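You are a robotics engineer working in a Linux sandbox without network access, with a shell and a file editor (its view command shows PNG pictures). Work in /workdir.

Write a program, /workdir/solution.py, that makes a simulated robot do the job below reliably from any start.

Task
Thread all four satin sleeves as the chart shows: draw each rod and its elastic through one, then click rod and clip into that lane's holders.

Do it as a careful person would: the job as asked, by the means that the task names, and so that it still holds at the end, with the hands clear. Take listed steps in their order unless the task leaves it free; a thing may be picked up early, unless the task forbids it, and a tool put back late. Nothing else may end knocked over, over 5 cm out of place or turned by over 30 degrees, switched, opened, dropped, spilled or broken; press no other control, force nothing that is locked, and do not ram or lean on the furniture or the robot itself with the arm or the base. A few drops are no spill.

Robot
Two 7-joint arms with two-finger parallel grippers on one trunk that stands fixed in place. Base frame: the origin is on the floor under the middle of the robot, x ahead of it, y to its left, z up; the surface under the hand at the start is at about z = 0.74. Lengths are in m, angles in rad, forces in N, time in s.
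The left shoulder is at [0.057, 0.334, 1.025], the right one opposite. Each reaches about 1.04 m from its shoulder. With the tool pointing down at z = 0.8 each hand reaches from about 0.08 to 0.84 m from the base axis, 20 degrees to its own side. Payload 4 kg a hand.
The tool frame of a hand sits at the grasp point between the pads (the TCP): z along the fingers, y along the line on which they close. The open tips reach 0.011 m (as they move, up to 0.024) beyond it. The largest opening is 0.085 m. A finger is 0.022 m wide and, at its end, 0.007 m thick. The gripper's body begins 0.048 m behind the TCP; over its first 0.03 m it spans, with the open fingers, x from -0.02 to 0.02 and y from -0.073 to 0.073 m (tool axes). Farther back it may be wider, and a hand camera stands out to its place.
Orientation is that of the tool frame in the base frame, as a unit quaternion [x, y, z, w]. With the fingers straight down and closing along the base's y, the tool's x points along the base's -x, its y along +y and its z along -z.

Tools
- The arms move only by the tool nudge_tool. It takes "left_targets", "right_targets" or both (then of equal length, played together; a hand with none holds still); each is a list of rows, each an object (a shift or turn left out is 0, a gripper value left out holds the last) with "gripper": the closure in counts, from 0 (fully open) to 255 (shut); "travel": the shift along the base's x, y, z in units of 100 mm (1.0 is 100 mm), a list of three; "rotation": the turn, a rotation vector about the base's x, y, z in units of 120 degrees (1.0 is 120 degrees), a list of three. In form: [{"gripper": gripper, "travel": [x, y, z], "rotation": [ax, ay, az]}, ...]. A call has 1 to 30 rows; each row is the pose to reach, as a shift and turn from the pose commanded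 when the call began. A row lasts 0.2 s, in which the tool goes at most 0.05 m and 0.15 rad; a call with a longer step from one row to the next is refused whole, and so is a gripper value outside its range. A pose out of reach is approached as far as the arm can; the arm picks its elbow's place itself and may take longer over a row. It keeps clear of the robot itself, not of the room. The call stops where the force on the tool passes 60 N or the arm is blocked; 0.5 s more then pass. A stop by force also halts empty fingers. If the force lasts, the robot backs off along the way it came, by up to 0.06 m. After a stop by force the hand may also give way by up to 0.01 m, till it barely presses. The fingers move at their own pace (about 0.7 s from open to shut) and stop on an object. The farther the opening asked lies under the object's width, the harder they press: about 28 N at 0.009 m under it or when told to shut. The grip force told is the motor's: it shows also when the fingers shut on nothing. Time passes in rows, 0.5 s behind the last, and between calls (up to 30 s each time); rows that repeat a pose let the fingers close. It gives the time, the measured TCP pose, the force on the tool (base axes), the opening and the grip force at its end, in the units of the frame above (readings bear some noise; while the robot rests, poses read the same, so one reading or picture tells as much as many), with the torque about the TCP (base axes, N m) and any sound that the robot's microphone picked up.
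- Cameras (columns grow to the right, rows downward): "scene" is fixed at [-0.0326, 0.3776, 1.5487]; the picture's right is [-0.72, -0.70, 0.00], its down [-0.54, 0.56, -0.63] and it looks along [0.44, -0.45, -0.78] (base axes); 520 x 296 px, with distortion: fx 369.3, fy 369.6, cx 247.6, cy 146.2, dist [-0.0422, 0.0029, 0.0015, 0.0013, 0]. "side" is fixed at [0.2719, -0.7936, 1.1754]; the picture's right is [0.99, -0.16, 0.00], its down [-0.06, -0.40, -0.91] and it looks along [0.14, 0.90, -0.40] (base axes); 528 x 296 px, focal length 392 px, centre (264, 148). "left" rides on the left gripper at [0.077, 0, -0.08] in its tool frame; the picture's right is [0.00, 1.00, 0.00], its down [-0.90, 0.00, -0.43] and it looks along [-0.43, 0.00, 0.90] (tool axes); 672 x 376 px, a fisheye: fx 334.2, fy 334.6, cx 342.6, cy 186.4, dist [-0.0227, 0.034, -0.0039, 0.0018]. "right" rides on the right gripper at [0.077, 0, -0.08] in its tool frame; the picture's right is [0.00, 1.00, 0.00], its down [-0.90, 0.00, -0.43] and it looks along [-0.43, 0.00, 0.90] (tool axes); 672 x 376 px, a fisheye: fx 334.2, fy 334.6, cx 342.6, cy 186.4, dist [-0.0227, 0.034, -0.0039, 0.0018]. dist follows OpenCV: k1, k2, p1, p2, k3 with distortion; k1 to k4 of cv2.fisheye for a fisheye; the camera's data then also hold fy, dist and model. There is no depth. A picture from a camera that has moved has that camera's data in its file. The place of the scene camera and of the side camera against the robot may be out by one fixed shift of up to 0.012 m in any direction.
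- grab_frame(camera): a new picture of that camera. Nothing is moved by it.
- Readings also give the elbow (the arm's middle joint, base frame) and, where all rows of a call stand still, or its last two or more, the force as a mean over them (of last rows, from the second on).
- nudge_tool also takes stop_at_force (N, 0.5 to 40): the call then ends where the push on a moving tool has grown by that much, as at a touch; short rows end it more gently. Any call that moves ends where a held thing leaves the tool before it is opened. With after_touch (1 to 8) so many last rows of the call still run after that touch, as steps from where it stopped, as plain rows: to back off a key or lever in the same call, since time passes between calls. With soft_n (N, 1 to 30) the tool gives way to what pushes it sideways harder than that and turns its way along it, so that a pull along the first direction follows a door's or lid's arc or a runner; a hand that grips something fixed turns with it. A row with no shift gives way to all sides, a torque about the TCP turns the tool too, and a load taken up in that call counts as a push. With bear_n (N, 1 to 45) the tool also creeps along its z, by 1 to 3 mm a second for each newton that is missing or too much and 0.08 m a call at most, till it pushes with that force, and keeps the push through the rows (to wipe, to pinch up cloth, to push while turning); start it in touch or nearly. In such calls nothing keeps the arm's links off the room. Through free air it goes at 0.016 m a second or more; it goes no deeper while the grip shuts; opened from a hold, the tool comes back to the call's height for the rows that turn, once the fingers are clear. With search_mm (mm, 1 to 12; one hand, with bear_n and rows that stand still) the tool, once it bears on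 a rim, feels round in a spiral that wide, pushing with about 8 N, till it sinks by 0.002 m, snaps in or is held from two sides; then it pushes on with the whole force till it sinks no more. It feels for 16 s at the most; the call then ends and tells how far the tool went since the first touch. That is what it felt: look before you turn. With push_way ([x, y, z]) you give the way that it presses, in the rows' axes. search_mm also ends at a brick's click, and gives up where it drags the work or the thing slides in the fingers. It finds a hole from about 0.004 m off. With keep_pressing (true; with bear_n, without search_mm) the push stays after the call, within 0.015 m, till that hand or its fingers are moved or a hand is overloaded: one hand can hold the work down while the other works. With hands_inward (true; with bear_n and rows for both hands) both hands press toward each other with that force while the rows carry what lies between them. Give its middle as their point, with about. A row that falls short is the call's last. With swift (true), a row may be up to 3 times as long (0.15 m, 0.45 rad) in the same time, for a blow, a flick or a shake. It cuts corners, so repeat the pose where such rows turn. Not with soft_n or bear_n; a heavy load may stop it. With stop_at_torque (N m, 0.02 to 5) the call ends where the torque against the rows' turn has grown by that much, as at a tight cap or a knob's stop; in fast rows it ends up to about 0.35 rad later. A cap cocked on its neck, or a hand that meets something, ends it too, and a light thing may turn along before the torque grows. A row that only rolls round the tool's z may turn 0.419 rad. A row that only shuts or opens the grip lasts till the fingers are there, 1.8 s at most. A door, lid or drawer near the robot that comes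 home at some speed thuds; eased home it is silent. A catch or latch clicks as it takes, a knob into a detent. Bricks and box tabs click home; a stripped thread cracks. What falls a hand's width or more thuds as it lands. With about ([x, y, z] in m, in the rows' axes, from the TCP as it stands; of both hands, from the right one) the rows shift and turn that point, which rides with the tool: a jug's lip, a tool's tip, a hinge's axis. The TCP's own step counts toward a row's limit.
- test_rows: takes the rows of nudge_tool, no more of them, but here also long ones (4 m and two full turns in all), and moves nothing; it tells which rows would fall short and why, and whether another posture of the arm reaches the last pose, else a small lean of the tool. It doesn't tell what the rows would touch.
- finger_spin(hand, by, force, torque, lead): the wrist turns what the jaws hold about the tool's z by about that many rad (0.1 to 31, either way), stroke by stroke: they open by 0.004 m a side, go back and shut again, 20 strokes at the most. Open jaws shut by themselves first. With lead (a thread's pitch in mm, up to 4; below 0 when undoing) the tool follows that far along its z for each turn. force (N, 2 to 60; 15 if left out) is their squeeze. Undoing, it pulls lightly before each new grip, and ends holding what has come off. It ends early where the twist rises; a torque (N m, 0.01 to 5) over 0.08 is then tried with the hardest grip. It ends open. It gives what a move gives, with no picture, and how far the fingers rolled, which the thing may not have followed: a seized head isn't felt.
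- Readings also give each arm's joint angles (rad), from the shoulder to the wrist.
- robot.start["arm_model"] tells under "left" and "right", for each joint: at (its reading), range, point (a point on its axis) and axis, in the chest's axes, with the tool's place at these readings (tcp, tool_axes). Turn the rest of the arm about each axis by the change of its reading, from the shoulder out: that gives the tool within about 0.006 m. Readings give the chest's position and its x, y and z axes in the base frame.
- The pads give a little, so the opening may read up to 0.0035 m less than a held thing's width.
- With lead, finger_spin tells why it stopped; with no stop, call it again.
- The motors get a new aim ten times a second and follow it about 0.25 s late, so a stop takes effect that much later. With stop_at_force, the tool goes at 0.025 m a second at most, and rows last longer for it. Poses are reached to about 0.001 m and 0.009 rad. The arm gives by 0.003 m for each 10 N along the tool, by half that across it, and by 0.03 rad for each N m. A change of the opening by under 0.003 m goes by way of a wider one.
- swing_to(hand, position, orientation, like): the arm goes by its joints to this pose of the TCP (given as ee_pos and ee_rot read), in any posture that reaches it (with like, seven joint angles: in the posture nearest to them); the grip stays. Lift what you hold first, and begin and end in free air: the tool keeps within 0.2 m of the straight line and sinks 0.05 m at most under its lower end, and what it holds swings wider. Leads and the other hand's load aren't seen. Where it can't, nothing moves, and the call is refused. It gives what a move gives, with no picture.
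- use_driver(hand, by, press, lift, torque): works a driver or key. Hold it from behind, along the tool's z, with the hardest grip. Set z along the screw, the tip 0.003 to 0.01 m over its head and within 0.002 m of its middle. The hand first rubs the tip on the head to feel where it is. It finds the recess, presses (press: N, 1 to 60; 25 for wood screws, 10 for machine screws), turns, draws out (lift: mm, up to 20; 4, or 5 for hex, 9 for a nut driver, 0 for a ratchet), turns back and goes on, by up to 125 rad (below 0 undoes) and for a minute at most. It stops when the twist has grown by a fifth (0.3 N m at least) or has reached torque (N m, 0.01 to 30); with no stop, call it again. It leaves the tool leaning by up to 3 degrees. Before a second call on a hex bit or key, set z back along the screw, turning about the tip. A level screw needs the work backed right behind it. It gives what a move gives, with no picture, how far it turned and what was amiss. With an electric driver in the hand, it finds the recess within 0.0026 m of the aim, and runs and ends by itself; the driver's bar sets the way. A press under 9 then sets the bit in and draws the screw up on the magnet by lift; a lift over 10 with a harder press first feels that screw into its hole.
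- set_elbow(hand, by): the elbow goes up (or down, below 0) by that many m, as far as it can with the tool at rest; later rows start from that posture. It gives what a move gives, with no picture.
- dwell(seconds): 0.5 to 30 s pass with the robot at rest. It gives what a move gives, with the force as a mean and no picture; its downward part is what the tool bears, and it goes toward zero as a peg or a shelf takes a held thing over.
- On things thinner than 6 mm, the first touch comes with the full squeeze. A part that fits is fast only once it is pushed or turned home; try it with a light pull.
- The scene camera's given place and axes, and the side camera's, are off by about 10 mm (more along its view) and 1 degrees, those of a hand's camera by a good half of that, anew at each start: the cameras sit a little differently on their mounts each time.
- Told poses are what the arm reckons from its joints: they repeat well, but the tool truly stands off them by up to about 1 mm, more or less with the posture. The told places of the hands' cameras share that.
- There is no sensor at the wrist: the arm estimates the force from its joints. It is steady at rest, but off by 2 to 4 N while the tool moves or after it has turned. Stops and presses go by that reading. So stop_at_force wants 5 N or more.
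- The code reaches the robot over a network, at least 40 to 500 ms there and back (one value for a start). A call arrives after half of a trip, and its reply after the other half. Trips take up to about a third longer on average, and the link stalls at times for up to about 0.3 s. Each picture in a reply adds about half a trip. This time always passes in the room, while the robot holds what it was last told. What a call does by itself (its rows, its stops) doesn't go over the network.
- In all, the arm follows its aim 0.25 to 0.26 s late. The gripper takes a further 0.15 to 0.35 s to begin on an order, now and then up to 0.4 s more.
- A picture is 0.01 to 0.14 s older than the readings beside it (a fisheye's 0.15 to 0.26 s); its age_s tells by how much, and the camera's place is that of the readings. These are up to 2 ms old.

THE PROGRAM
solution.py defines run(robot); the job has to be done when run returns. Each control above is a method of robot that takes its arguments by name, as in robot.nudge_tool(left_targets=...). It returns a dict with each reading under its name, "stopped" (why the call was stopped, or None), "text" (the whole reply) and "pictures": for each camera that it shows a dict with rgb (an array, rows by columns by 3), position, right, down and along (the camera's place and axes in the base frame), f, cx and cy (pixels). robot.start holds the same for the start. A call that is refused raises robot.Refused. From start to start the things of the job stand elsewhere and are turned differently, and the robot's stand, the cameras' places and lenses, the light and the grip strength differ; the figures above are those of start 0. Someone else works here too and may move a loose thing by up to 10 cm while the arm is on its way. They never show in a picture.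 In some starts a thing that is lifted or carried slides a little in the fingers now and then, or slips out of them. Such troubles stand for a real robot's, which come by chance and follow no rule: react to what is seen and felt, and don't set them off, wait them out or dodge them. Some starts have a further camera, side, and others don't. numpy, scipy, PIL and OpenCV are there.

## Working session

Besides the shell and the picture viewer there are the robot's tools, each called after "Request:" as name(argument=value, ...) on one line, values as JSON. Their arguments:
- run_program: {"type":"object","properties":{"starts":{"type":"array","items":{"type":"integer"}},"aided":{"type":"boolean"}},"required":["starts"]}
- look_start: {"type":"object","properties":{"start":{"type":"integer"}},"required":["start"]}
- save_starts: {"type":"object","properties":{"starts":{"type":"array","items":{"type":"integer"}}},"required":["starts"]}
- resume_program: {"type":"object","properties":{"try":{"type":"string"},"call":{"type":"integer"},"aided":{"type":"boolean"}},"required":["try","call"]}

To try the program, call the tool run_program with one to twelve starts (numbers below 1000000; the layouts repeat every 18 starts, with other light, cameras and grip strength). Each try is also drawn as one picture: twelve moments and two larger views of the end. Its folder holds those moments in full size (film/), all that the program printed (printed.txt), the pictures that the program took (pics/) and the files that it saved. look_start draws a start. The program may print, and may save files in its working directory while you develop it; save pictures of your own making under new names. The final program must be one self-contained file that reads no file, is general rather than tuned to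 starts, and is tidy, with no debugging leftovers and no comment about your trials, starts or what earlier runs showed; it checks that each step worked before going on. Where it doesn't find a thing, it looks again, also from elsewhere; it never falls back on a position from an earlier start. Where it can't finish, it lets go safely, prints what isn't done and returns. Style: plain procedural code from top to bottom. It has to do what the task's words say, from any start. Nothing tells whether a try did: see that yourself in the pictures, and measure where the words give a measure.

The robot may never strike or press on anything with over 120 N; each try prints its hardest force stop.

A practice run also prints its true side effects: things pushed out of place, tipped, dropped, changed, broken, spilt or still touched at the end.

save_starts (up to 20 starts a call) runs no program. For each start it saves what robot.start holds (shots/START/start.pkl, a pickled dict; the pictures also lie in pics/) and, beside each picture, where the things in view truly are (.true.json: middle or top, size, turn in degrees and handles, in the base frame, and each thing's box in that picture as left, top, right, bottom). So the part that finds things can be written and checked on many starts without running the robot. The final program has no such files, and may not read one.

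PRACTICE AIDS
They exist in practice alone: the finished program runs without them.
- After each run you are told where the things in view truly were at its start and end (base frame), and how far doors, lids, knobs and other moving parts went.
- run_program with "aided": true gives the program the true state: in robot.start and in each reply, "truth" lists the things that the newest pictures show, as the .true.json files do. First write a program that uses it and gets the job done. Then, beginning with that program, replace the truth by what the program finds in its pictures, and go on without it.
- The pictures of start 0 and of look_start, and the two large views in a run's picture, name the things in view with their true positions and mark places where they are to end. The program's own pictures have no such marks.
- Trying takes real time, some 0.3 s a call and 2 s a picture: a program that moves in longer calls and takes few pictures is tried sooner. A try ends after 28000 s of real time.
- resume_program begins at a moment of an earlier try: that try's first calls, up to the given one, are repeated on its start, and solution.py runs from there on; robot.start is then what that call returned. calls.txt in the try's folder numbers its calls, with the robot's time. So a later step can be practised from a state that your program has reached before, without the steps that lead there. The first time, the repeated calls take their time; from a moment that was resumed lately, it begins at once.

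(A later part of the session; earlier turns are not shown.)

```bash
cd /workdir; cat src/d_clip.py src/e_rod.py src/f_eye.py
```

```text
# ---------------------------------------------------------------- the clips: model and fit
# The clip frame has its origin under the middle of the mouth: a runs back toward the handles,
# b across the clip and c up from the base. The base is the one long face that shows no wires.

CLIP_CORNERS = np.array([[a, b, c] for a, c in ((0, 0), (0.024, 0), (0.0185, 0.0195), (0, 0.004))
                         for b in (-0.0205, 0.0205)])
CLIP_MIDDLE = np.array([0.0135, 0, 0.0069])
CLIP_FLIP = Rotation.from_rotvec(np.pi * unit(np.array([21.25, 0, 7.75]))).as_matrix()
CLIP_FACES = np.unique(ConvexHull(CLIP_CORNERS).equations.round(6), axis=0)
CLIP_TOUCH = np.abs(CLIP_CORNERS @ CLIP_FACES[:, :3].T + CLIP_FACES[:, 3]) < 1e-5
CLIP_EDGES = np.array([(i, j, *np.flatnonzero(CLIP_TOUCH[i] & CLIP_TOUCH[j])) for i in range(8) for j in range(i)
                       if np.count_nonzero(CLIP_TOUCH[i] & CLIP_TOUCH[j]) == 2])
PATCH_STEP, PATCH_HALF = 0.0004, 200
RANDOM = np.random.default_rng(0)


def wire_points(bends, count):
    """Evenly spaced points on both legs of a handle, from its bends in mm."""
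    bends = np.array(bends) / 1000
    run = np.concatenate([[0], np.cumsum(np.linalg.norm(np.diff(bends, axis=0), axis=1))])
    leg = np.stack([np.interp((np.arange(count) + 0.5) / count * run[-1], run, column) for column in bends.T], 1)
    return np.vstack([leg, leg * [1, -1, 1]])


CLIP_WIRES = np.vstack([
    wire_points([(0.6, 8, 6), (23, 2.8, 26), (31, 6.5, 33), (36, 5.5, 37.3), (38.5, 0, 39.3)], 14),
    wire_points([(25, 3.7, 1), (30.5, 2.8, 1), (41.5, 6.5, 1), (48, 5.5, 1), (51, 0, 1)], 7)])


def make_patch(view, target):
    """An undistorted cut-out round a place, with maps of what is dark and of what is a bright wire."""
    along = unit(target - view["place"])
    right = unit(np.cross(view["axes"][:, 1], along))
    axes = np.stack([right, np.cross(along, right), along], 1)
    steps = np.arange(-PATCH_HALF, PATCH_HALF + 1) * PATCH_STEP
    pixels = project(view, target + steps[None, :, None] * axes[:, 0] + steps[:, None, None] * axes[:, 1])
    log, free = sample(view["log"], pixels), (sample(view["free"], pixels) > 0.99).astype(np.float32)
    bright, cord = log.max(2), sample(view["cord"], pixels)
    level = np.percentile(bright[free > 0], 65) if free.any() else 0.0
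    dark = np.clip((level - cv2.morphologyEx(bright, cv2.MORPH_OPEN, disc(5)) - 0.2) / 1.1, 0, 1).astype(np.float32)
    ridge = cv2.morphologyEx(log[..., 1], cv2.MORPH_TOPHAT, disc(5))
    wire = np.clip((ridge - 0.04) / (0.22 + 0.6 * dark), 0, 1) * (1 - cv2.dilate(cord, disc(2)))
    maps = {blur: np.dstack([cv2.GaussianBlur(dark, (0, 0), blur),
                             cv2.GaussianBlur(cv2.dilate(wire, disc(blur - 1)), (0, 0), blur), free])
            for blur in (1, 2, 4, 6)}
    return {"place": view["place"], "axes": axes, "maps": maps, "log": log,
            "focal": np.linalg.norm(target - view["place"]) / PATCH_STEP}


def patch_pixels(patch, turns, middles, points):
    """Where points of the clip fall in a patch, for many poses of the clip."""
    local = (points - CLIP_MIDDLE).astype(np.float32) @ (turns.transpose(0, 2, 1) @ patch["axes"]).astype(np.float32)
    local += ((middles - patch["place"]) @ patch["axes"]).astype(np.float32)[:, None]
    return local[..., :2] * (np.float32(patch["focal"]) / local[..., 2:]) + PATCH_HALF


def clip_scores(patches, turns, middles, blur):
    """For many poses, how well the body's outline and the wires match, each from about 0 to 1."""
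    sums = np.zeros((4, len(turns)))
    for patch in patches:
        eye = np.einsum("nij,ni->nj", turns, patch["place"] - middles) + CLIP_MIDDLE
        above = eye @ CLIP_FACES[:, :3].T + CLIP_FACES[:, 3]
        corners = patch_pixels(patch, turns, middles, CLIP_CORNERS)
        first, run = corners[:, CLIP_EDGES[:, 0]], corners[:, CLIP_EDGES[:, 1]] - corners[:, CLIP_EDGES[:, 0]]
        length = np.hypot(run[..., 0], run[..., 1]) + 1e-6
        normals = run[..., ::-1] * np.float32([1, -1])
        normals *= (np.sign(((first - corners.mean(1, keepdims=True)) * normals).sum(2)) * (1 + blur) / length)[..., None]
        points = first[:, :, None] + run[:, :, None] * np.float32([[0.14], [0.38], [0.62], [0.86]])
        inner, outer = (sample(patch["maps"][blur], points + side * normals[:, :, None]) for side in (-1, 1))
        on_outline = above[:, CLIP_EDGES[:, 2]] * above[:, CLIP_EDGES[:, 3]] < 0
        weights = (length * on_outline)[..., None] * inner[..., 2] * outer[..., 2]
        sums[0] += (weights * np.tanh((inner[..., 0] - outer[..., 0]) / 0.35)).sum((1, 2))
        sums[1] += weights.sum((1, 2))

        clear = (CLIP_WIRES @ CLIP_FACES[:, :3].T + CLIP_FACES[:, 3]).astype(np.float32)
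        slope = above.astype(np.float32)[:, None] - clear + 1e-9
        crossing = -clear / slope
        hidden = np.where(slope < 0, crossing, 0).max(2) < np.where(slope > 0, crossing, 1).min(2)
        wires = sample(patch["maps"][blur], patch_pixels(patch, turns, middles, CLIP_WIRES))
        weights = ~hidden * wires[..., 2]
        sums[2] += (weights * (wires[..., 1] - 0.3)).sum(1)
        sums[3] += wires[..., 2].sum(1)
    return sums[0] / (sums[1] + 200), sums[2] / (sums[3] + 10) / 0.55


def rest_heights(turns):
    """How high the middle of a clip lies over what it rests on."""
    return -(turns[:, 2] @ (np.vstack([CLIP_CORNERS, CLIP_WIRES]) - CLIP_MIDDLE).T).min(1)


def refine_clip(patches, turns, middles, stages, floor=None):
    """Improve poses by random steps that get finer, keeping fewer and fewer of the best."""
    def match(blur):
        afloat = 0 if floor is None else np.abs(middles[:, 2] - rest_heights(turns) - floor)
        return sum(clip_scores(patches, turns, middles, blur)) - 12 * np.clip(afloat - 0.003, 0, 0.025)

    for keep, flip, tries, blur, spread in stages:
        best = np.argsort(-match(blur))[:keep]
        turns, middles = turns[best], middles[best]
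        if flip:
            turns, middles = np.vstack([turns, turns @ CLIP_FLIP]), np.vstack([middles, middles])
        for _ in range(4):
            noise = RANDOM.normal(size=(len(turns), tries, 6)) * RANDOM.uniform(0.2, 1, (len(turns), tries, 1)) * spread
            noise[:, 0] = 0
            noise = noise.reshape(-1, 6)
            turns = Rotation.from_rotvec(noise[:, :3] * 60).as_matrix() @ np.repeat(turns, tries, 0)
            middles = np.repeat(middles, tries, 0) + noise[:, 3:]
            scores = match(blur).reshape(-1, tries)
            best = scores.argmax(1) + tries * np.arange(len(scores))
            turns, middles = turns[best], middles[best]
    best = match(1).argmax()
    outline_match, wire_match = clip_scores(patches, turns, middles, 1)
    return SimpleNamespace(axes=turns[best], middle=middles[best], origin=middles[best] - turns[best] @ CLIP_MIDDLE,
                           outline=outline_match[best], wires=wire_match[best])


FINE_STAGES = ((10, True, 40, 2, 0.0012), (4, False, 100, 1, 0.0006), (2, False, 150, 1, 0.0003))


def clip_turns(pitches, count):
    """Random orientations of a clip that lies with its mouth raised by about one of these angles (degrees)."""
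    angles = np.stack([RANDOM.uniform(0, 360, count), RANDOM.choice(pitches, count), np.zeros(count)], 1)
    return Rotation.from_euler("ZYX", angles + RANDOM.normal(size=(count, 3)) * 5, degrees=True).as_matrix()


def fit_clip(views, sights, floor):
    """The pose of the clip whose body lies on these lines of sight, given as (camera's place, point)."""
    turns = np.vstack([clip_turns([0, 108, -139], 1500), Rotation.random(3500, random_state=RANDOM).as_matrix()])
    places, points = np.array(sights)[RANDOM.integers(len(sights), size=len(turns))].transpose(1, 0, 2)
    heights = floor + rest_heights(turns) + RANDOM.exponential(0.002, len(turns))
    middles = places + (points - places) * ((heights - places[:, 2]) / (points - places)[:, 2])[:, None]
    patches = [make_patch(view, middles.mean(0)) for view in views]
    stages = ((250, False, 10, 6, 0.004), (40, True, 25, 4, 0.0025)) + FINE_STAGES
    return refine_clip(patches, turns, middles, stages, floor)


def refit_clip(views, origin, axes):
    """The pose of a clip that is about where it is expected."""
    middle = origin + axes @ CLIP_MIDDLE
    patches = [make_patch(view, middle) for view in views]
    noise = RANDOM.normal(size=(600, 6)) * RANDOM.uniform(0, 1, (600, 1)) * 0.004
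    turns = Rotation.from_rotvec(noise[:, :3] * 60).as_matrix() @ axes
    stages = ((20, False, 30, 4, 0.002), (8, False, 60, 2, 0.0012)) + FINE_STAGES[1:]
    return refine_clip(patches, turns, middle + noise[:, 3:], stages)


def is_clip(clip):
    return clip is not None and clip.outline > 0.15 and (clip.outline + clip.wires > 0.75 or clip.outline > 0.55)


# ---------------------------------------------------------------- plan views and the rods
# A rod is known by its two ends, the tail (with the eye and the elastic) and the nose.

PLAN_STEP, PLAN_HALF, PLAN_Z = 0.001, 400, TABLE_Z + BOARD_THICK + 0.004


def make_plan(view):
    """The view laid flat on the board's plane, with maps of thin metal, elastic and dark bodies."""
    if "plan" not in view:
        along = view["axes"][:, 2]
        middle = view["place"] + along * (PLAN_Z - view["place"][2]) / min(along[2], -0.5)
        steps = np.arange(-PLAN_HALF, PLAN_HALF + 1) * PLAN_STEP
        points = np.stack(np.meshgrid(middle[0] + steps, middle[1] + steps, [PLAN_Z]), -1)[:, :, 0]
        pixels = project(view, points)
        sharp = np.linalg.norm(np.gradient(pixels, axis=0), axis=2) + np.linalg.norm(np.gradient(pixels, axis=1), axis=2)
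        free = (sample(view["free"], pixels) > 0.99) & (sharp > 0.9)
        log, blue = sample(view["log"], pixels), sample(view["blue"], pixels)
        bright = log.mean(2)
        usual_bright = cv2.medianBlur(np.clip(bright * 70 - 140, 0, 255).astype(np.uint8), 19) / 70 + 2
        usual_blue = cv2.medianBlur(np.clip(blue * 100 + 128, 0, 255).astype(np.uint8), 19) / 100 - 1.28
        warm = np.clip(-usual_blue / 0.15 - 0.7, 0, 1)
        metal = warm * (blue - usual_blue - 0.05) / 0.3 + (1 - warm) * (np.abs(bright - usual_bright) - 0.02) / 0.16
        cord = sample(view["cord"], pixels)
        metal = np.clip(metal, 0, 1) * (1 - cv2.dilate(cord, disc(1)))
        level = np.percentile(log.max(2)[free], 60)
        shade = level - cv2.morphologyEx(log.max(2), cv2.MORPH_OPEN, disc(2))
        dark = (shade > 0.6) & (blue < 0.3) & (blue > np.where(shade > 0.9, -0.5, -0.3))
        dark = cv2.morphologyEx(dark.astype(np.uint8), cv2.MORPH_OPEN, disc(4))
        view["plan"] = SimpleNamespace(
            place=view["place"], middle=middle, points=points, dark=dark * free, cord=cord * free,
            ground=np.dstack([usual_bright, usual_blue, free]).astype(np.float32),
            maps=np.dstack([cv2.GaussianBlur(metal, (0, 0), 1), cv2.GaussianBlur(cv2.dilate(cord, disc(1)), (0, 0), 1.5),
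                            free]).astype(np.float32))
    return view["plan"]


def plan_pixels(plan, points):
    scale = (plan.place[2] - PLAN_Z) / (plan.place[2] - points[..., 2:])
    return (plan.place[:2] + (points[..., :2] - plan.place[:2]) * scale - plan.middle[:2]) / PLAN_STEP + PLAN_HALF


def rod_scores(plans, tails, ways):
    """For many rods, given by tail and direction, how well the shaft and how well the ends match."""
    across = unit(np.cross(ways, [0, 0, 1]))[:, None]
    sums = np.zeros((6, len(tails)))

    def read(image, plan, reaches, aside=0.0):
        return sample(image, plan_pixels(plan, tails[:, None] + ways[:, None] * reaches[:, None] + aside * across))

    shaft = np.linspace(0.012, ROD_LENGTH - 0.004, 16)
    for plan in plans:
        on, left, right = (read(plan.maps, plan, shaft, aside) for aside in (0, -0.007, 0.007))
        grounds = read(plan.ground, plan, shaft, -0.008) - read(plan.ground, plan, shaft, 0.008)
        edge = np.clip(np.abs(grounds[..., :2]).sum(2) / 0.3 - 0.3, 0, 1)
        seen = on[..., 2] * left[..., 2] * right[..., 2]
        sums[0] += (seen * (on[..., 0] - 0.4 * (left[..., 0] + right[..., 0]) - 0.6 * edge - 0.2 * on[..., 1])).sum(1)
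        sums[1] += seen.sum(1)
        tail = read(plan.maps, plan, np.array([-0.02, -0.012, -0.005, -0.002, 0.005, 0.01, 0.016]))
        ring = sum(read(plan.maps, plan, np.array([0.005]), aside)[:, 0, 0] for aside in (-0.003, 0.003))
        seen = tail[..., 2].min(1)
        sums[2] += seen * (tail[..., 1] @ [0, 0, 0.3, 0.5, -0.2, -0.2, -0.1] + 0.4 * ring
                           + tail[..., 0] @ [-0.3, -0.3, 0, 0, -0.6, 0.2, 0.3])
        sums[3] += seen
        nose = read(plan.maps, plan, ROD_LENGTH + np.array([-0.006, -0.002, 0.002, 0.006, 0.014, 0.022]))
        seen = nose[..., 2].min(1)
        sums[4] += seen * (nose[..., 0] @ [0.5, 0.5, -0.3, -0.3, -0.2, -0.2])
        sums[5] += seen
    return sums[0] / (sums[1] + 4), 0.6 * sums[2] / (sums[3] + 0.3) + 0.4 * sums[4] / (sums[5] + 0.3)


def rod_match(plans, tails, ways):
    shaft, ends = rod_scores(plans, tails, ways)
    return shaft + 0.4 * ends - 0.5 * np.abs(ways[:, 2])


def refine_rod(plans, tails, ways):
    """The best rod near these guesses."""
    for stage, (keep, spread) in enumerate(((6, 0.004), (4, 0.003), (2, 0.002), (8, 0.002), (4, 0.002), (2, 0.001), (2, 0.0005))):
        if stage == 3:
            best = rod_match(plans, tails, ways).argmax()
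            slid = tails[best] + np.arange(-0.06, 0.06, 0.002)[:, None] * ways[best]
            tails, ways = np.vstack([slid, slid + ways[best] * ROD_LENGTH]), np.repeat([ways[best], -ways[best]], len(slid), 0)
        best = np.argsort(-rod_match(plans, tails, ways))[:keep]
        noise = RANDOM.normal(size=(2, keep, 120, 3)) * RANDOM.uniform(0.1, 1, (keep, 120, 1)) * spread
        noise[:, :, 0] = 0
        middles = (tails + ways * ROD_LENGTH / 2)[best, None] + noise[0]
        ways = unit(ways[best, None] + noise[1] * 10).reshape(-1, 3)
        tails = middles.reshape(-1, 3) - ways * ROD_LENGTH / 2
    best = rod_match(plans, tails, ways).argmax()
    shaft, ends = rod_scores(plans, tails[best, None], ways[best, None])
    return SimpleNamespace(tail=tails[best], way=ways[best], nose=tails[best] + ways[best] * ROD_LENGTH,
                           shaft=shaft[0], ends=ends[0])


def gap_to_rod(points, rod):
    """The level distance of points from a rod."""
    reach = np.clip((points - rod.tail) @ rod.way, 0, ROD_LENGTH)
    return np.linalg.norm((points - rod.tail - reach[..., None] * rod.way)[..., :2], axis=-1)


def find_rods(views):
    """All rods in the views, best match first. Each starts where an elastic does."""
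    plans, guesses = [make_plan(view) for view in views], []
    angles = np.radians(np.arange(0, 360, 2.0))
    fan = np.stack([np.cos(angles), np.sin(angles), 0 * angles], 1)
    for plan in plans:
        near_metal = cv2.dilate(plan.maps[..., 0], disc(9)) > 0.5
        starts = plan.points[::2, ::2][((plan.cord > 0.5) & near_metal)[::2, ::2]]
        starts = starts[RANDOM.permutation(len(starts))[:1200]]
        tails, ways = np.repeat(starts, len(fan), 0), np.tile(fan, (len(starts), 1))
        quick = sample(plan.maps[..., 0].copy(), plan_pixels(plan, tails[:, None] + ways[:, None] * np.linspace(0.02, 0.14, 7)[:, None]))
        best = np.argsort(-quick.mean(1))[:8000]
        tails, ways = tails[best], ways[best]
        scores = rod_match([plan], tails, ways)
        while len(scores) and scores.max() > 0.35:
            best = scores.argmax()
            guesses.append((scores[best], plan, tails[best], ways[best]))
            offsets = tails + ways * ROD_LENGTH / 2 - tails[best] - ways[best] * ROD_LENGTH / 2
            scores[(np.linalg.norm(offsets, axis=1) < 0.03) & (ways @ ways[best] > 0.97)] = 0
    rods = []
    for _, plan, tail, way in sorted(guesses, key=lambda guess: -guess[0])[:24]:
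        heights = TABLE_Z + np.arange(0.0025, 0.04, 0.003)
        tails = plan.place + (tail - plan.place) * ((plan.place[2] - heights) / (plan.place[2] - PLAN_Z))[:, None]
        rods.append(refine_rod(plans, tails, np.tile(way, (len(tails), 1))))
    found = []
    for rod in sorted(rods, key=lambda rod: -rod.shaft - rod.ends):
        shaft = np.linspace(rod.tail, rod.nose, 10)
        if rod.shaft > 0.3 and rod.ends > 0.25 and all(np.mean(gap_to_rod(shaft, other) < 0.004) < 0.35 for other in found):
            found.append(rod)
    return found


def cord_on_rod(views, rod):
    """Whether an elastic lies across the rod's shaft."""
    shaft = rod.tail + np.arange(0.02, ROD_LENGTH - 0.004, 0.002)[:, None] * rod.way
    maps = np.array([sample(view["plan"].maps, plan_pixels(view["plan"], shaft)) for view in views])
    return np.max((maps[..., 1] * maps[..., 2]).sum(0) / (maps[..., 2].sum(0) + 0.2)) > 0.55


def find_nose(views, jig, lane):
    """The rod that sticks out of the tube's far end, or None."""
    exit_place = np.array([LANE_U[lane], TUBE_END_V, TUBE_REST_W])
    lengths, sides = (grid.ravel() for grid in np.meshgrid(np.arange(0.012, ROD_LENGTH, 0.0005), np.linspace(-0.06, 0.06, 7)))
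    droops = np.where(lengths > ROD_LENGTH / 2, -0.15, 0)
    ways = unit(np.stack([sides, -np.ones_like(sides), droops], 1)) @ turn_z(jig[3]).T
    noses = to_base(jig, exit_place) + ways * lengths[:, None]
    shafts = noses[:, None] - ways[:, None] * (np.linspace(0.05, 0.8, 8) * lengths[:, None])[..., None]
    tips = noses[:, None] + ways[:, None] * np.array([-0.004, -0.0015, 0.0015, 0.004])[:, None]
    scores = np.zeros(len(noses))
    for view in views:
        plan = make_plan(view)
        scores += sample(plan.maps, plan_pixels(plan, shafts))[..., 0].mean(1) / len(views)
        scores += sample(plan.maps, plan_pixels(plan, tips))[..., 0] @ [0.5, 0.5, -0.5, -0.5] / len(views)
    best = (scores - np.abs(sides)).argmax()
    if scores[best] < 0.8:
        return None
    return SimpleNamespace(nose=noses[best], way=ways[best], tail=noses[best] - ways[best] * ROD_LENGTH, shaft=scores[best])


def dark_points(view, jig):
    """The places in the plan that show a dark body, but for the chart's foot."""
    plan = make_plan(view)
    points = plan.points[plan.dark > 0]
    u, v, _ = to_jig(jig, points).T
    return points[(u < BOARD_HALF[0] - 0.004) | (v > 0.3)]


def floor_under(jig, place):
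    """The height of the board or of the table under a place."""
    return jig[2] if np.all(np.abs(to_jig(jig, place)[:2]) < BOARD_HALF + 0.012) else TABLE_Z


def find_clip(views, jig, near, within):
    """The clip whose dark body is nearest to a place, or None."""
    spots = [dark_points(view, jig) for view in views]
    for _ in range(3):
        sights = []
        for number, (view, points) in enumerate(zip(views, spots)):
            place = view["place"]
            distances = np.linalg.norm(points - place - (near - place) * (place[2] - PLAN_Z) / (place[2] - near[2]), axis=1)
            if len(points) and distances.min() < within:
                spot = points[distances.argmin()]
                for _ in range(5):
                    spot = points[np.linalg.norm(points - spot, axis=1) < 0.03].mean(0)
                spots[number] = points[np.linalg.norm(points - spot, axis=1) > 0.03]
                sights.append((place, spot))
        if not sights:
            break
        clip = fit_clip(views, sights, floor_under(jig, sights[0][1]))
        if is_clip(clip):
            return clip
    return None


# ---------------------------------------------------------------- the eye of a rod that lies in its holder
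# The rod has eight flats and rests on one of them; it only clicks home with the right one up.

FLAT = np.pi / 4
STRIP_STEP = 0.00025


def lane_strip(view, jig, lane):
    """How much bluer than the board a strip round the seated rod's tail is. Its rows run along v."""
    us, vs = np.meshgrid(np.arange(-36, 37), np.arange(-260, 261))
    places = np.stack([us, vs, 0 * us], -1) * STRIP_STEP + [LANE_U[lane], SEATED_TAIL_V, HOLDER_SEAT_W]
    pixels = project(view, to_base(jig, places))
    blue = sample(view["blue"], pixels)
    bare = (sample(view["free"], pixels) > 0.99) & (sample(view["painted"], pixels) < 0.01)
    return (np.clip(blue - np.percentile(blue, 20), 0, 1) * bare).astype(np.float32)


def eye_pattern(view, jig, lane, roll):
    """How the strip shows the end of the shaft, the eye and, from row 84 on, the elastic."""
    camera = to_jig(jig, view["place"]) - [LANE_U[lane], SEATED_TAIL_V, HOLDER_SEAT_W]
    angles = np.linspace(0, 2 * np.pi, 25)
    across = EYE_HALF_WIDTH * np.clip(1.3 * np.sin(angles), -1, 1)
    ring = np.stack([across * np.cos(roll), EYE_LENGTH * (0.47 * np.cos(angles) - 0.5), across * np.sin(roll)], 1)
    ring = (ring[:, :2] - ring[:, 2:] * camera[:2] / camera[2]) / STRIP_STEP + [22, 84]
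    pattern = np.zeros((97, 45), np.float32)
    cv2.polylines(pattern, [np.round(ring).astype(np.int32)], False, 0.4, 5)
    cv2.fillConvexPoly(pattern, np.array([[18, 30], [26, 30], [33, 8], [33, 0], [11, 0], [11, 8]], np.int32), 0.45)
    pattern[84:, 15:30] = 1.0
    return cv2.GaussianBlur(pattern, (0, 0), 3.0)


def find_eye(views, jig, lane):
    """The place along the lane of the rod's tail, and its roll but for a half turn, and how well each roll matches."""
    flats, scores = (0, 1, -1, 2), 0
    for view in views:
        strip = lane_strip(view, jig, lane)
        matches = [cv2.matchTemplate(strip, eye_pattern(view, jig, lane, flat * FLAT), cv2.TM_CCOEFF_NORMED).max(1) for flat in flats]
        scores += cv2.blur(np.array(matches), (3, 1)) / len(views)
    number, row = np.unravel_index(scores.argmax(), scores.shape)
    return SimpleNamespace(tail_v=SEATED_TAIL_V + (row + 84 - 260) * STRIP_STEP, flats=flats[number], scores=scores.max(1))
```

```bash
cd /workdir; cat src/g_motion.py src/h_survey.py src/i_feed.py
```

```text
# ---------------------------------------------------------------- moving the hands
# A pose is (x, y, z, yaw, lean_x, lean_y): the tool points down, is turned by yaw about the
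# vertical and is then leant by a level rotation vector. Yaw is kept unwrapped, like the wrist joint.

DOWN = Rotation.from_quat([0, 1, 0, 0])
SHOULDER = {"left": np.array([0.057, 0.334, 1.025]), "right": np.array([0.057, -0.334, 1.025])}
WRIST_BEHIND_TCP, WRIST_RANGE, YAW_RANGE = 0.3095, (0.275, 0.705), 2.6
WORK_YAW = {"left": np.pi / 2, "right": -np.pi / 2}
HAND_CORNERS = np.vstack([box(-0.02, 0.02, -0.073, 0.073, -0.1, -0.048), box(0.062, 0.097, -0.018, 0.018, -0.11, -0.072)])
WALL_V = 0.73                # the side wall stands a little farther than this
SAFE_W = 0.11                # with the TCP this high, the fingers pass over all that is on the board


class Mishap(Exception):
    """A step didn't work; it may be tried again."""


def orientation(pose):
    return Rotation.from_rotvec([pose[4], pose[5], 0]) * Rotation.from_rotvec([0, 0, pose[3]]) * DOWN


def bearing(hand, place):
    """The direction from the hand's shoulder to a place."""
    return np.arctan2(place[1] - SHOULDER[hand][1], place[0] - SHOULDER[hand][0])


def near_angle(angle, reference):
    return angle + 2 * np.pi * np.round((reference - angle) / (2 * np.pi))


def middle_yaw(hand, place):
    """The yaw at which the wrist joint is in the middle of its range."""
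    return bearing(hand, place) + (np.pi if hand == "left" else -np.pi)


def pose_of(place, axes, yaw_near):
    """The pose of a tool with these axes (as columns), with its yaw unwrapped near yaw_near."""
    swing = np.cross([0, 0, -1], axes[:, 2])
    lean = unit(swing) * np.arctan2(np.linalg.norm(swing), -axes[2, 2])
    upright = Rotation.from_rotvec(-lean).apply(axes[:, 1])
    return np.array([*place, near_angle(np.arctan2(-upright[0], upright[1]), yaw_near), lean[0], lean[1]])


def measured_pose(reading, hand):
    place = np.array(reading[hand + "_ee_pos"], float)
    wrist_joint = reading[hand + "_joint angles"][6]
    yaw_near = middle_yaw(hand, place) + (-wrist_joint if hand == "left" else wrist_joint)
    return pose_of(place, Rotation.from_quat(reading[hand + "_ee_rot"]).as_matrix(), yaw_near)


def wrist_offset(hand, pose):
    return pose[:3] - WRIST_BEHIND_TCP * orientation(pose).apply([0, 0, 1]) - SHOULDER[hand]


def overreach(hand, pose):
    """How far the wrist would lie beyond the arm's easy reach; below 0 where it is too near."""
    distance = np.linalg.norm(wrist_offset(hand, pose))
    return distance - np.clip(distance, *WRIST_RANGE)


def chart_gap(jig, pose):
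    """How far the gripper and its camera keep off the chart that leans behind the last lane."""
    u, v, w = to_jig(jig, orientation(pose).apply(HAND_CORNERS) + pose[:3]).T
    return np.min(np.where(v < 0.3, 0.168 + 0.32 * (w + BOARD_THICK), 0.26) - u)


def upright(cell, hand, place, yaw, depth=0.0):
    """A pose with the tool pointing down at a place that lies depth beyond the TCP.

    The tool leans only as far as the arm's reach and the chart make it.
    """
    pose = np.array([*place, yaw, 0.0, 0.0])
    angle = bearing(hand, place)
    way = np.sign(overreach(hand, pose))
    while np.hypot(*pose[4:]) < 0.6:
        pose[:3] = place - orientation(pose).apply([0, 0, depth])
        if chart_gap(cell.jig, pose) < 0.006:
            pose[5] -= 0.02
        elif way * overreach(hand, pose) > 0:
            pose[4:] += way * 0.02 * np.array([np.sin(angle), -np.cos(angle)])
        else:
            break
    return pose


def slanting(hand, place, heading, pitch, camera_ahead, depth):
    """A pose whose fingers slant by pitch toward a heading, at a place that lies depth beyond the TCP."""
    yaw = near_angle(heading + np.pi * camera_ahead, middle_yaw(hand, place))
    pose = np.array([*place, yaw, pitch * np.sin(heading), -pitch * np.cos(heading)])
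    return shifted(pose, -orientation(pose).apply([0, 0, depth]))


def is_easy(cell, hand, pose, slack=0.005):
    """Whether the arm reaches the pose and keeps off the chart and the walls."""
    u, v, w = to_jig(cell.jig, SHOULDER[hand] + wrist_offset(hand, pose))
    return (-slack < overreach(hand, pose) < 0.005 and abs(pose[3] - middle_yaw(hand, pose)) < YAW_RANGE
            and chart_gap(cell.jig, pose) > 0.004 and u < min(0.1 + 0.32 * w, 0.19) and v < WALL_V - 0.1)


def over(cell, hand, place, yaw=None):
    """The upright pose at a place in the jig frame; by default the camera faces away from the tubes."""
    yaw = WORK_YAW[hand] if yaw is None else yaw
    return upright(cell, hand, to_base(cell.jig, place), cell.jig[3] + yaw)


def fitting_yaw(hand, place, yaw):
    """The yaw, or its opposite where the wrist joint can't turn that far."""
    middle = middle_yaw(hand, place)
    return near_angle(yaw if abs(near_angle(yaw, middle) - middle) < YAW_RANGE else yaw + np.pi, middle)


def grip_on(pose, place, axes):
    """Where a held thing's frame lies in the tool frame."""
    tool = orientation(pose).as_matrix()
    return SimpleNamespace(place=(place - pose[:3]) @ tool, axes=tool.T @ axes)


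def held_frame(cell, hand):
    """The place and axes of what the hand holds."""
    tool = orientation(cell.pose[hand]).as_matrix()
    return cell.pose[hand][:3] + tool @ cell.grip[hand].place, tool @ cell.grip[hand].axes


def carrying(grip, hand, place, axes):
    """The pose that brings the frame of a thing, held with this grip, to this place and these axes."""
    tool = axes @ grip.axes.T
    return pose_of(place - tool @ grip.place, tool, middle_yaw(hand, place))


def shifted(pose, shift):
    return np.concatenate([pose[:3] + shift, pose[3:]])


def closure(opening):
    return int(np.clip(round(255 * (1 - opening / 0.085)), 0, 255))


def play(cell, paths, openings=None, **options):
    """Play lists of poses of equal length, one for each moving hand. Returns why it stopped, or None."""
    count = len(next(iter(paths.values())))
    cell.sounds = ""
    for first in range(0, count, 20):
        arguments = {}
        for hand, path in paths.items():
            origin = cell.pose[hand]
            rows = [{"travel": ((pose - origin)[:3] * 10).tolist(),
                     "rotation": ((orientation(pose) * orientation(origin).inv()).as_rotvec() / np.radians(120)).tolist()}
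                    for pose in path[first:first + 20]]
            if openings and hand in openings:
                rows[0]["gripper"] = closure(openings[hand])
            arguments[hand + "_targets"] = rows
        cell.reading = reply = cell.robot.nudge_tool(**arguments, **options)
        cell.sounds += " ".join(line for line in reply["text"].splitlines() if line.startswith("heard"))
        for hand, path in paths.items():
            cell.pose[hand] = path[first:first + 20][-1].copy()
        fell_short = "out of reach" in reply["text"]
        if reply["stopped"] or fell_short:
            for hand in paths:
                cell.pose[hand] = measured_pose(reply, hand)
            return reply["stopped"] or "out of reach"
    return None


def move(cell, goals, openings=None, step=0.04, hold=0, **options):
    """Move hands along straight lines to their goal poses, then hold for some rows."""
    changes = {hand: goal - cell.pose[hand] for hand, goal in goals.items()}
    count = max(max(1, int(np.ceil(np.linalg.norm(change[:3]) / step)), int(np.ceil(np.linalg.norm(change[3:]) / 0.14)))
                for change in changes.values())
    shares = np.minimum(np.arange(1, count + hold + 1) / count, 1)
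    return play(cell, {hand: [cell.pose[hand] + share * change for share in shares] for hand, change in changes.items()},
                openings, **options)


def elbow_offset(cell, hand):
    """How far the elbow stands off the upright plane through shoulder and wrist."""
    across = unit(np.cross([0, 0, 1], wrist_offset(hand, cell.pose[hand])))
    return (np.array(cell.reading[hand + "_elbow"]) - SHOULDER[hand]) @ across


def raise_elbow(cell, hand):
    """Keep the elbow up, where it is clear of the walls."""
    offset = elbow_offset(cell, hand)
    by_wall = cell.jig is not None and to_jig(cell.jig, cell.reading[hand + "_elbow"])[1] > WALL_V - 0.17
    if abs(offset) > 0.13 or (by_wall and offset > 0.02):
        cell.reading = cell.robot.set_elbow(hand=hand, by=0.2)


def take_posture(cell, hand):
    """Bring the arm into its elbow-up posture with the hand facing ahead; it has to be in free air."""
    place, sign = cell.pose[hand][:3], 1 if hand == "left" else -1
    angle = bearing(hand, place)
    like = [-sign * angle, 0.2, 0.0, 1.6, 0.0, 1.35, np.pi + sign * angle]
    if np.abs(np.array(cell.reading[hand + "_joint angles"]) - like).max() > 1.2:
        cell.reading = cell.robot.swing_to(hand=hand, position=place.tolist(), orientation=DOWN.as_quat().tolist(), like=like)
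        cell.pose[hand] = measured_pose(cell.reading, hand)
    raise_elbow(cell, hand)


def set_fingers(cell, hand, opening):
    """Open or shut the fingers where the hand stands, and return the opening that they reach."""
    move(cell, {hand: cell.pose[hand]}, {hand: opening}, hold=2)
    return cell.reading[hand + "_width"]


def follow(cell, paths):
    """Play paths that have to be gone to their end."""
    stop = play(cell, paths)
    if stop:
        raise Mishap(stop)


def go(cell, goals, openings=None, **options):
    """A move that has to end at its goals."""
    stop = move(cell, goals, openings, **options)
    if stop:
        raise Mishap(stop)


def rise(cell, hand):
    """Lift the hand straight up to the safe height."""
    short = cell.jig[2] + SAFE_W - cell.pose[hand][2]
    if short > 0.015:
        go(cell, {hand: shifted(cell.pose[hand], [0, 0, short])}, step=0.025)


def swivel(cell, hand, goal, opening=None, step=0.04):
    """Go to a pose in stages, raising the elbow between them: it swings out as the tool leans."""
    count = max(1, int(np.ceil(np.linalg.norm((goal - cell.pose[hand])[4:]) / 0.22)))
    for pose in np.linspace(cell.pose[hand], goal, count + 1)[1:]:
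        go(cell, {hand: pose}, None if opening is None else {hand: opening}, step=step, hold=1)
        raise_elbow(cell, hand)


def travel(cell, hand, goal, opening=None, step=0.04):
    """Go through free air to a pose at about the safe height or above, and come to rest there."""
    rise(cell, hand)
    swivel(cell, hand, goal, opening, step)


def look(cell, hand):
    """A view from the hand, which has to be at rest."""
    reply = cell.robot.grab_frame(camera=hand)
    view = mount(make_view(reply["pictures"][hand], hand, cell.reading), cell.errors[hand])
    view["free"] = free_mask(view)
    return view if cell.jig is None else mark_colours(view, cell.jig, cell.tint[hand])


def look_from(cell, hand, poses, opening=None, step=0.04):
    views = []
    for pose in poses:
        travel(cell, hand, pose, opening, step)
        views.append(look(cell, hand))
    return views


# ---------------------------------------------------------------- knowing where the jig stands

LOOK_OUTS = ({"left": (0.33, 0.22, 1.08), "right": (0.33, -0.2, 1.08)},
             {"left": (0.42, 0.10, 1.12), "right": (0.42, -0.34, 1.12)},
             {"left": (0.32, 0.36, 1.12), "right": (0.32, -0.08, 1.12)})
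CALIBRATION_POSES = ({"left": ((-0.03, 0.30, 0.22), 180), "right": ((-0.02, -0.2, 0.18), -180)},
                     {"left": ((0.0, 0.22, 0.2), 30), "right": ((0.0, -0.22, 0.18), -30)},
                     {"left": ((0.0, 0.16, 0.27), 90), "right": ((0.0, -0.2, 0.25), -90)},
                     {"left": ((0.0, 0.13, 0.11), 90), "right": ((0.0, -0.18, 0.11), -90)})
PARKING = {"left": (0.0, 0.28, 0.18), "right": (0.0, -0.29, 0.15)}


def locate_jig(cell):
    """Find the jig from high above, wherever it stands. Returns the views that showed it."""
    for places in LOOK_OUTS:
        for hand in HANDS:
            move(cell, {hand: shifted(cell.pose[hand], [0, 0, max(0, 0.97 - cell.pose[hand][2])])})
        move(cell, {hand: np.array([*places[hand], near_angle(0, cell.pose[hand][3]), 0, 0]) for hand in HANDS}, hold=2)
        for hand in HANDS:
            take_posture(cell, hand)
        move(cell, dict(cell.pose))
        views = [look(cell, hand) for hand in HANDS]
        jig = find_jig(views)
        if jig is not None:
            jig, errors, share = fit_jig(views, jig, cell.errors, (12, 6, 3), True)
            if share > 0.5 and abs(jig[2] - TABLE_Z - BOARD_THICK) < 0.003:
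                cell.jig = jig
                return views, errors
    raise Mishap("the jig isn't to be seen")


def calibrate(cell):
    """Find the jig, and from several views of it how the hand cameras sit and what tint they have."""
    views, cell.errors = locate_jig(cell)
    for poses in CALIBRATION_POSES:
        go(cell, {hand: over(cell, hand, place, np.radians(yaw)) for hand, (place, yaw) in poses.items()}, hold=2)
        for hand in HANDS:
            raise_elbow(cell, hand)
        views += [look(cell, hand) for hand in HANDS]
    jig, errors, share = fit_jig(views, cell.jig, {hand: np.zeros(6) for hand in HANDS}, (6, 3, 2), True)
    if share < 0.7:
        raise Mishap("the views of the jig don't agree")
    cell.jig, cell.errors = jig, errors
    cell.tint = {view["hand"]: camera_tint(view, jig) for view in views}


def check_jig(cell, views):
    """Refresh the jig's pose from views of it; it is loose, and may have been shifted."""
    jig, _, share = fit_jig(views, cell.jig, cell.errors, (6, 3, 2), False)
    if share < 0.45:
        cell.jig_lost = True
        raise Mishap("the jig has moved")
    cell.jig = jig


def park(cell, hand):
    travel(cell, hand, over(cell, hand, PARKING[hand]), 0.085)


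# ---------------------------------------------------------------- step 1: the rod goes into the tube
# A held rod's frame has its origin at the tail and its first axis toward the nose.

ROD_SEARCH = (((0.07, 0.12, 0.19), (-0.06, 0.17, 0.19)),
              ((-0.05, 0.36, 0.19), (0.07, 0.42, 0.19)),
              ((0.08, 0.27, 0.15), (-0.08, 0.26, 0.15), (0.0, 0.02, 0.2), (0.0, 0.54, 0.19)))
HANG_W, TOUCH_W = 0.345, 0.288       # heights of the rod's tail at which its clip hangs clear and touches down
PUSH_END_V = TUBE_MOUTH_V + 0.014


def rod_axes(way):
    across = unit(np.cross([0, 0, 1], way))
    return np.stack([way, across, np.cross(way, across)], 1)


def level_axes(cell, roll, dip=0.0):
    """The axes of a rod that lies along the lanes, rolled about its length and with its tail dipped."""
    return Rotation.from_euler("xyz", [roll, -dip, cell.jig[3] - np.pi / 2]).as_matrix()


def rod_pose(cell, hand, tail):
    """The pose that holds the rod level along the lanes, with its tail at a place in the jig frame.

    The tool rolls about the rod as far as the arm's reach and the chart make it.
    """
    poses = [carrying(cell.grip[hand], hand, to_base(cell.jig, tail), level_axes(cell, roll)) for roll in np.linspace(-0.5, 0.5, 41)]
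    return min(poses, key=lambda pose: abs(overreach(hand, pose)) + 3 * max(0, 0.006 - chart_gap(cell.jig, pose))
               + 0.03 * np.hypot(*pose[4:]))


def yaw_along(hand, rod):
    """The yaw at which the fingers close across a rod, with the camera toward the rod's longer part if it can be."""
    way = -rod.way if hand == "left" else rod.way
    return fitting_yaw(hand, rod.tail, np.arctan2(way[1], way[0]))


def choose_rod(cell, lane, count):
    """Look over the loose end for the rods that are left. Returns the best to take, all of them and the views."""
    views, rods = [], []
    for places in ROD_SEARCH:
        views += look_from(cell, "left", [over(cell, "left", place) for place in places], 0.085)
        if len(views) == len(places):
            check_jig(cell, views)
        rods = [rod for rod in find_rods(views) if to_jig(cell.jig, rod.tail)[1] > TUBE_END_V]
        if len(rods) >= count or (rods and len(views) >= 4):
            break
    if not rods:
        raise Mishap("no loose rod is to be seen")

    def drawback(rod):
        middle = to_jig(cell.jig, (rod.tail + rod.nose) / 2)
        at_home = np.linalg.norm(middle[:2] - [LANE_U[lane], np.mean(CRADLE_V)]) < 0.02
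        cradled = abs(middle[2] - CRADLE_SEAT_W) < 0.006 and abs(middle[1] - np.mean(CRADLE_V)) < 0.02
        shunned = sum(gap_to_rod(place, rod) < 0.01 for place in cell.failed_grips)
        return 2 * cord_on_rod(views, rod) + (0 if at_home else 1 if cradled else 0.6) + 0.5 * shunned - rod.shaft - rod.ends

    return min(rods, key=drawback), rods, views


def inspect_rod(cell, hand, rod):
    """Measure a rod from close by. Returns it with the views."""
    across = rod_axes(rod.way)[:, 1]
    yaw = yaw_along(hand, rod)
    middle = (rod.tail + rod.nose) / 2 + np.array([np.cos(yaw), np.sin(yaw), 0]) * 0.005
    poses = [upright(cell, hand, np.array([*(middle + side * across)[:2], cell.jig[2] + 0.12]), yaw) for side in (-0.04, 0.04)]
    views = look_from(cell, hand, sorted(poses, key=lambda pose: np.linalg.norm(pose[:3] - cell.pose[hand][:3])), 0.085)
    rod = refine_rod([make_plan(view) for view in views], rod.tail[None], rod.way[None])
    if rod.shaft < 0.3 or rod.ends < 0.2:
        cell.failed_grips.append(middle)
        raise Mishap("the rod isn't where it was seen")
    return rod, views


def clear_reach(cell, views, rod, reaches):
    """Of these distances from the tail, the first at which the fingertips have the most room."""
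    along, aside = np.meshgrid(np.linspace(-0.012, 0.012, 9), np.array([-15, -12, -9, -6, 6, 9, 12, 15]) / 1000)
    footprint = np.stack([along.ravel(), aside.ravel(), 0 * along.ravel()], 1) @ rod_axes(rod.way).T
    costs = []
    for number, reach in enumerate(reaches):
        place = rod.tail + reach * rod.way
        maps = np.array([sample(view["plan"].maps, plan_pixels(view["plan"], place + footprint)) for view in views])
        shunned = sum(np.linalg.norm(place - failed) < 0.005 for failed in cell.failed_grips)
        costs.append(maps[..., :2].max(2).min(0).mean() + 0.01 * number + 0.1 * shunned)
    return reaches[int(np.argmin(costs))]


def grip_rod(cell, hand, rod, reach, opening=0.02):
    """Grip a rod at this distance from its tail."""
    place = rod.tail + reach * rod.way
    floor = floor_under(cell.jig, place)
    lying = place[2] - floor < 0.009
    if lying:
        place[2] = floor + ROD_RADIUS
    pose = upright(cell, hand, place, yaw_along(hand, rod), 0.0215 if lying else 0.0157)
    back = -orientation(pose).apply([0, 0, 1])
    travel(cell, hand, shifted(pose, [0, 0, 0.07]), opening)
    go(cell, {hand: shifted(pose, back * 0.035)}, hold=1)
    if not rod_is_there(look(cell, hand), cell.jig, rod, place):
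        raise Mishap("the rod has been moved")
    cell.failed_grips.append(place)
    stop = move(cell, {hand: shifted(pose, -back * (0.004 if lying else 0))}, step=0.004, stop_at_force=7)
    short = (cell.pose[hand][:3] - pose[:3]) @ back
    if stop and short > 0.003 + 0.015 * np.hypot(*pose[4:]):
        raise Mishap("the fingers met something beside the rod")
    if lying:
        move(cell, {hand: shifted(pose, back * max(short + 0.0003, -0.001))})
    if not 0.003 < set_fingers(cell, hand, 0) < 0.0065:
        raise Mishap("the fingers didn't close on the rod alone")
    cell.failed_grips.pop()
    way = unit(rod.way * [1, 1, 0 if lying and abs(rod.way[2]) < 0.05 else 1])
    closing = orientation(cell.pose[hand]).apply([0, 1, 0])
    level = unit(closing * [1, 1, 0])
    way = unit(way - level * (way @ level))
    cell.grip[hand] = grip_on(cell.pose[hand], place - reach * way, rod_axes(way))


def rod_is_there(view, jig, rod, place):
    """Whether the view shows the rod's shaft, on that side of the tubes where the place is."""
    plan = make_plan(view)
    shaft = np.linspace(rod.tail, rod.nose, 50)
    v = to_jig(jig, shaft)[:, 1]
    shaft = shaft[v > TUBE_MOUTH_V + 0.005 if to_jig(jig, place)[1] > 0 else v < TUBE_END_V - 0.003]
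    shaft = shaft[:, None] + np.array([-0.002, 0, 0.002])[:, None] * rod_axes(rod.way)[:, 1]
    maps = sample(plan.maps, plan_pixels(plan, shaft))
    seen = maps[..., 2].min(1) > 0.99
    return seen.sum() < 4 or maps[seen, :, 0].max(1).mean() > 0.3


def map_clutter(cell, views, rods):
    """The clips and loose rods on the open part of the board, as a tree of places in the jig frame."""
    points = [dark_points(view, cell.jig)[::9] for view in views] + [np.linspace(rod.tail, rod.nose, 20) for rod in rods]
    points = to_jig(cell.jig, np.vstack(points))[:, :2]
    return cKDTree(np.vstack([points[(points[:, 1] > 0.22) & (np.abs(points[:, 0]) < BOARD_HALF[0])], [[1, 1]]]))


def landing_place(clutter, lane):
    """A place where the clip can be set down and tipped toward the tubes."""
    def room(place):
        track = np.stack([np.full(8, place[0]), place[1] + np.linspace(-0.06, 0.015, 8)], 1)
        return min(clutter.query(track)[0].min(), 0.07) - 0.05 * abs(place[0] - LANE_U[lane]) - 0.3 * abs(place[1] - 0.32)

    return max(itertools.product(np.linspace(-0.09, 0.09, 19), (0.29, 0.305, 0.32)), key=room)


def glide(cell, hand, goal, seconds):
    """Move for a whole number of seconds, which is the period of the hanging clip's swing."""
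    start = cell.pose[hand]
    seconds = max(seconds, int(np.ceil(np.linalg.norm((goal - start)[3:]) / 0.6)), int(np.ceil(np.linalg.norm((goal - start)[:3]) / 0.15)))
    follow(cell, {hand: list(np.linspace(start, goal, 5 * seconds + 1)[1:])})


def land_clip(cell, u, v):
    """Hang the clip from the held rod, free of the others, and lay it down with its elastic toward the tubes."""
    glide(cell, "left", rod_pose(cell, "left", (u, v, 0.17)), 2)
    glide(cell, "left", rod_pose(cell, "left", (u, v, HANG_W)), 4)
    cell.reading = cell.robot.dwell(seconds=2)
    glide(cell, "left", rod_pose(cell, "left", (u, v, TOUCH_W)), 2)
    arc = [(0.237 * np.sin(angle), TOUCH_W - 0.239 + 0.237 * np.cos(angle)) for angle in np.radians(np.linspace(5, 45, 8))]
    steps = arc + list(np.linspace(arc[-1], (0.24, 0.13), 5)[1:])
    follow(cell, {"left": [rod_pose(cell, "left", (u, v - back, w)) for back, w in steps]})
    cell.clip_place = to_base(cell.jig, (u, v - 0.04, 0.01))


def push_rod_in(cell, lane):
    """Push the held rod into the tube, taking it again farther back till its nose is out at the far end."""
    u = LANE_U[lane]
    start_v = TUBE_MOUTH_V + ROD_LENGTH + 0.015
    travel(cell, "left", rod_pose(cell, "left", (u, start_v, 0.09)), step=0.025)
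    go(cell, {"left": rod_pose(cell, "left", (u, start_v, TUBE_W))}, step=0.01, stop_at_force=7)
    reach = abs(cell.grip["left"].place @ cell.grip["left"].axes[:, 0])
    go(cell, {"left": rod_pose(cell, "left", (u, PUSH_END_V + reach, TUBE_W))}, step=0.005, stop_at_force=7)
    pushed = rod_pose(cell, "left", (u, PUSH_END_V + reach, TUBE_REST_W + 0.002))
    go(cell, {"left": pushed})
    cell.grip["left"], cell.stage = None, "fed"
    set_fingers(cell, "left", 0.013)
    if reach > 0.031:
        go(cell, {"left": shifted(pushed, turn_z(cell.jig[3]) @ [0, reach - 0.028, -0.001])}, step=0.01)
        set_fingers(cell, "left", 0)
        move(cell, {"left": pushed}, step=0.005, stop_at_force=7)
        set_fingers(cell, "left", 0.013)
    rise(cell, "left")


def feed_rod(cell, lane, count):
    """Take a loose rod, bring its clip to a clear place and push the rod into the lane's tube."""
    park(cell, "right")
    rod, rods, views = choose_rod(cell, lane, count)
    clutter = map_clutter(cell, views, [other for other in rods if other is not rod])
    rod, views = inspect_rod(cell, "left", rod)
    cradled = abs(to_jig(cell.jig, rod.tail)[2] - CRADLE_SEAT_W) < 0.005
    reach = clear_reach(cell, views, rod, (0.045, 0.05, 0.055) if cradled else (0.045, 0.037, 0.052, 0.028, 0.057))
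    grip_rod(cell, "left", rod, reach)
    rise(cell, "left")
    land_clip(cell, *landing_place(clutter, lane))
    push_rod_in(cell, lane)
```

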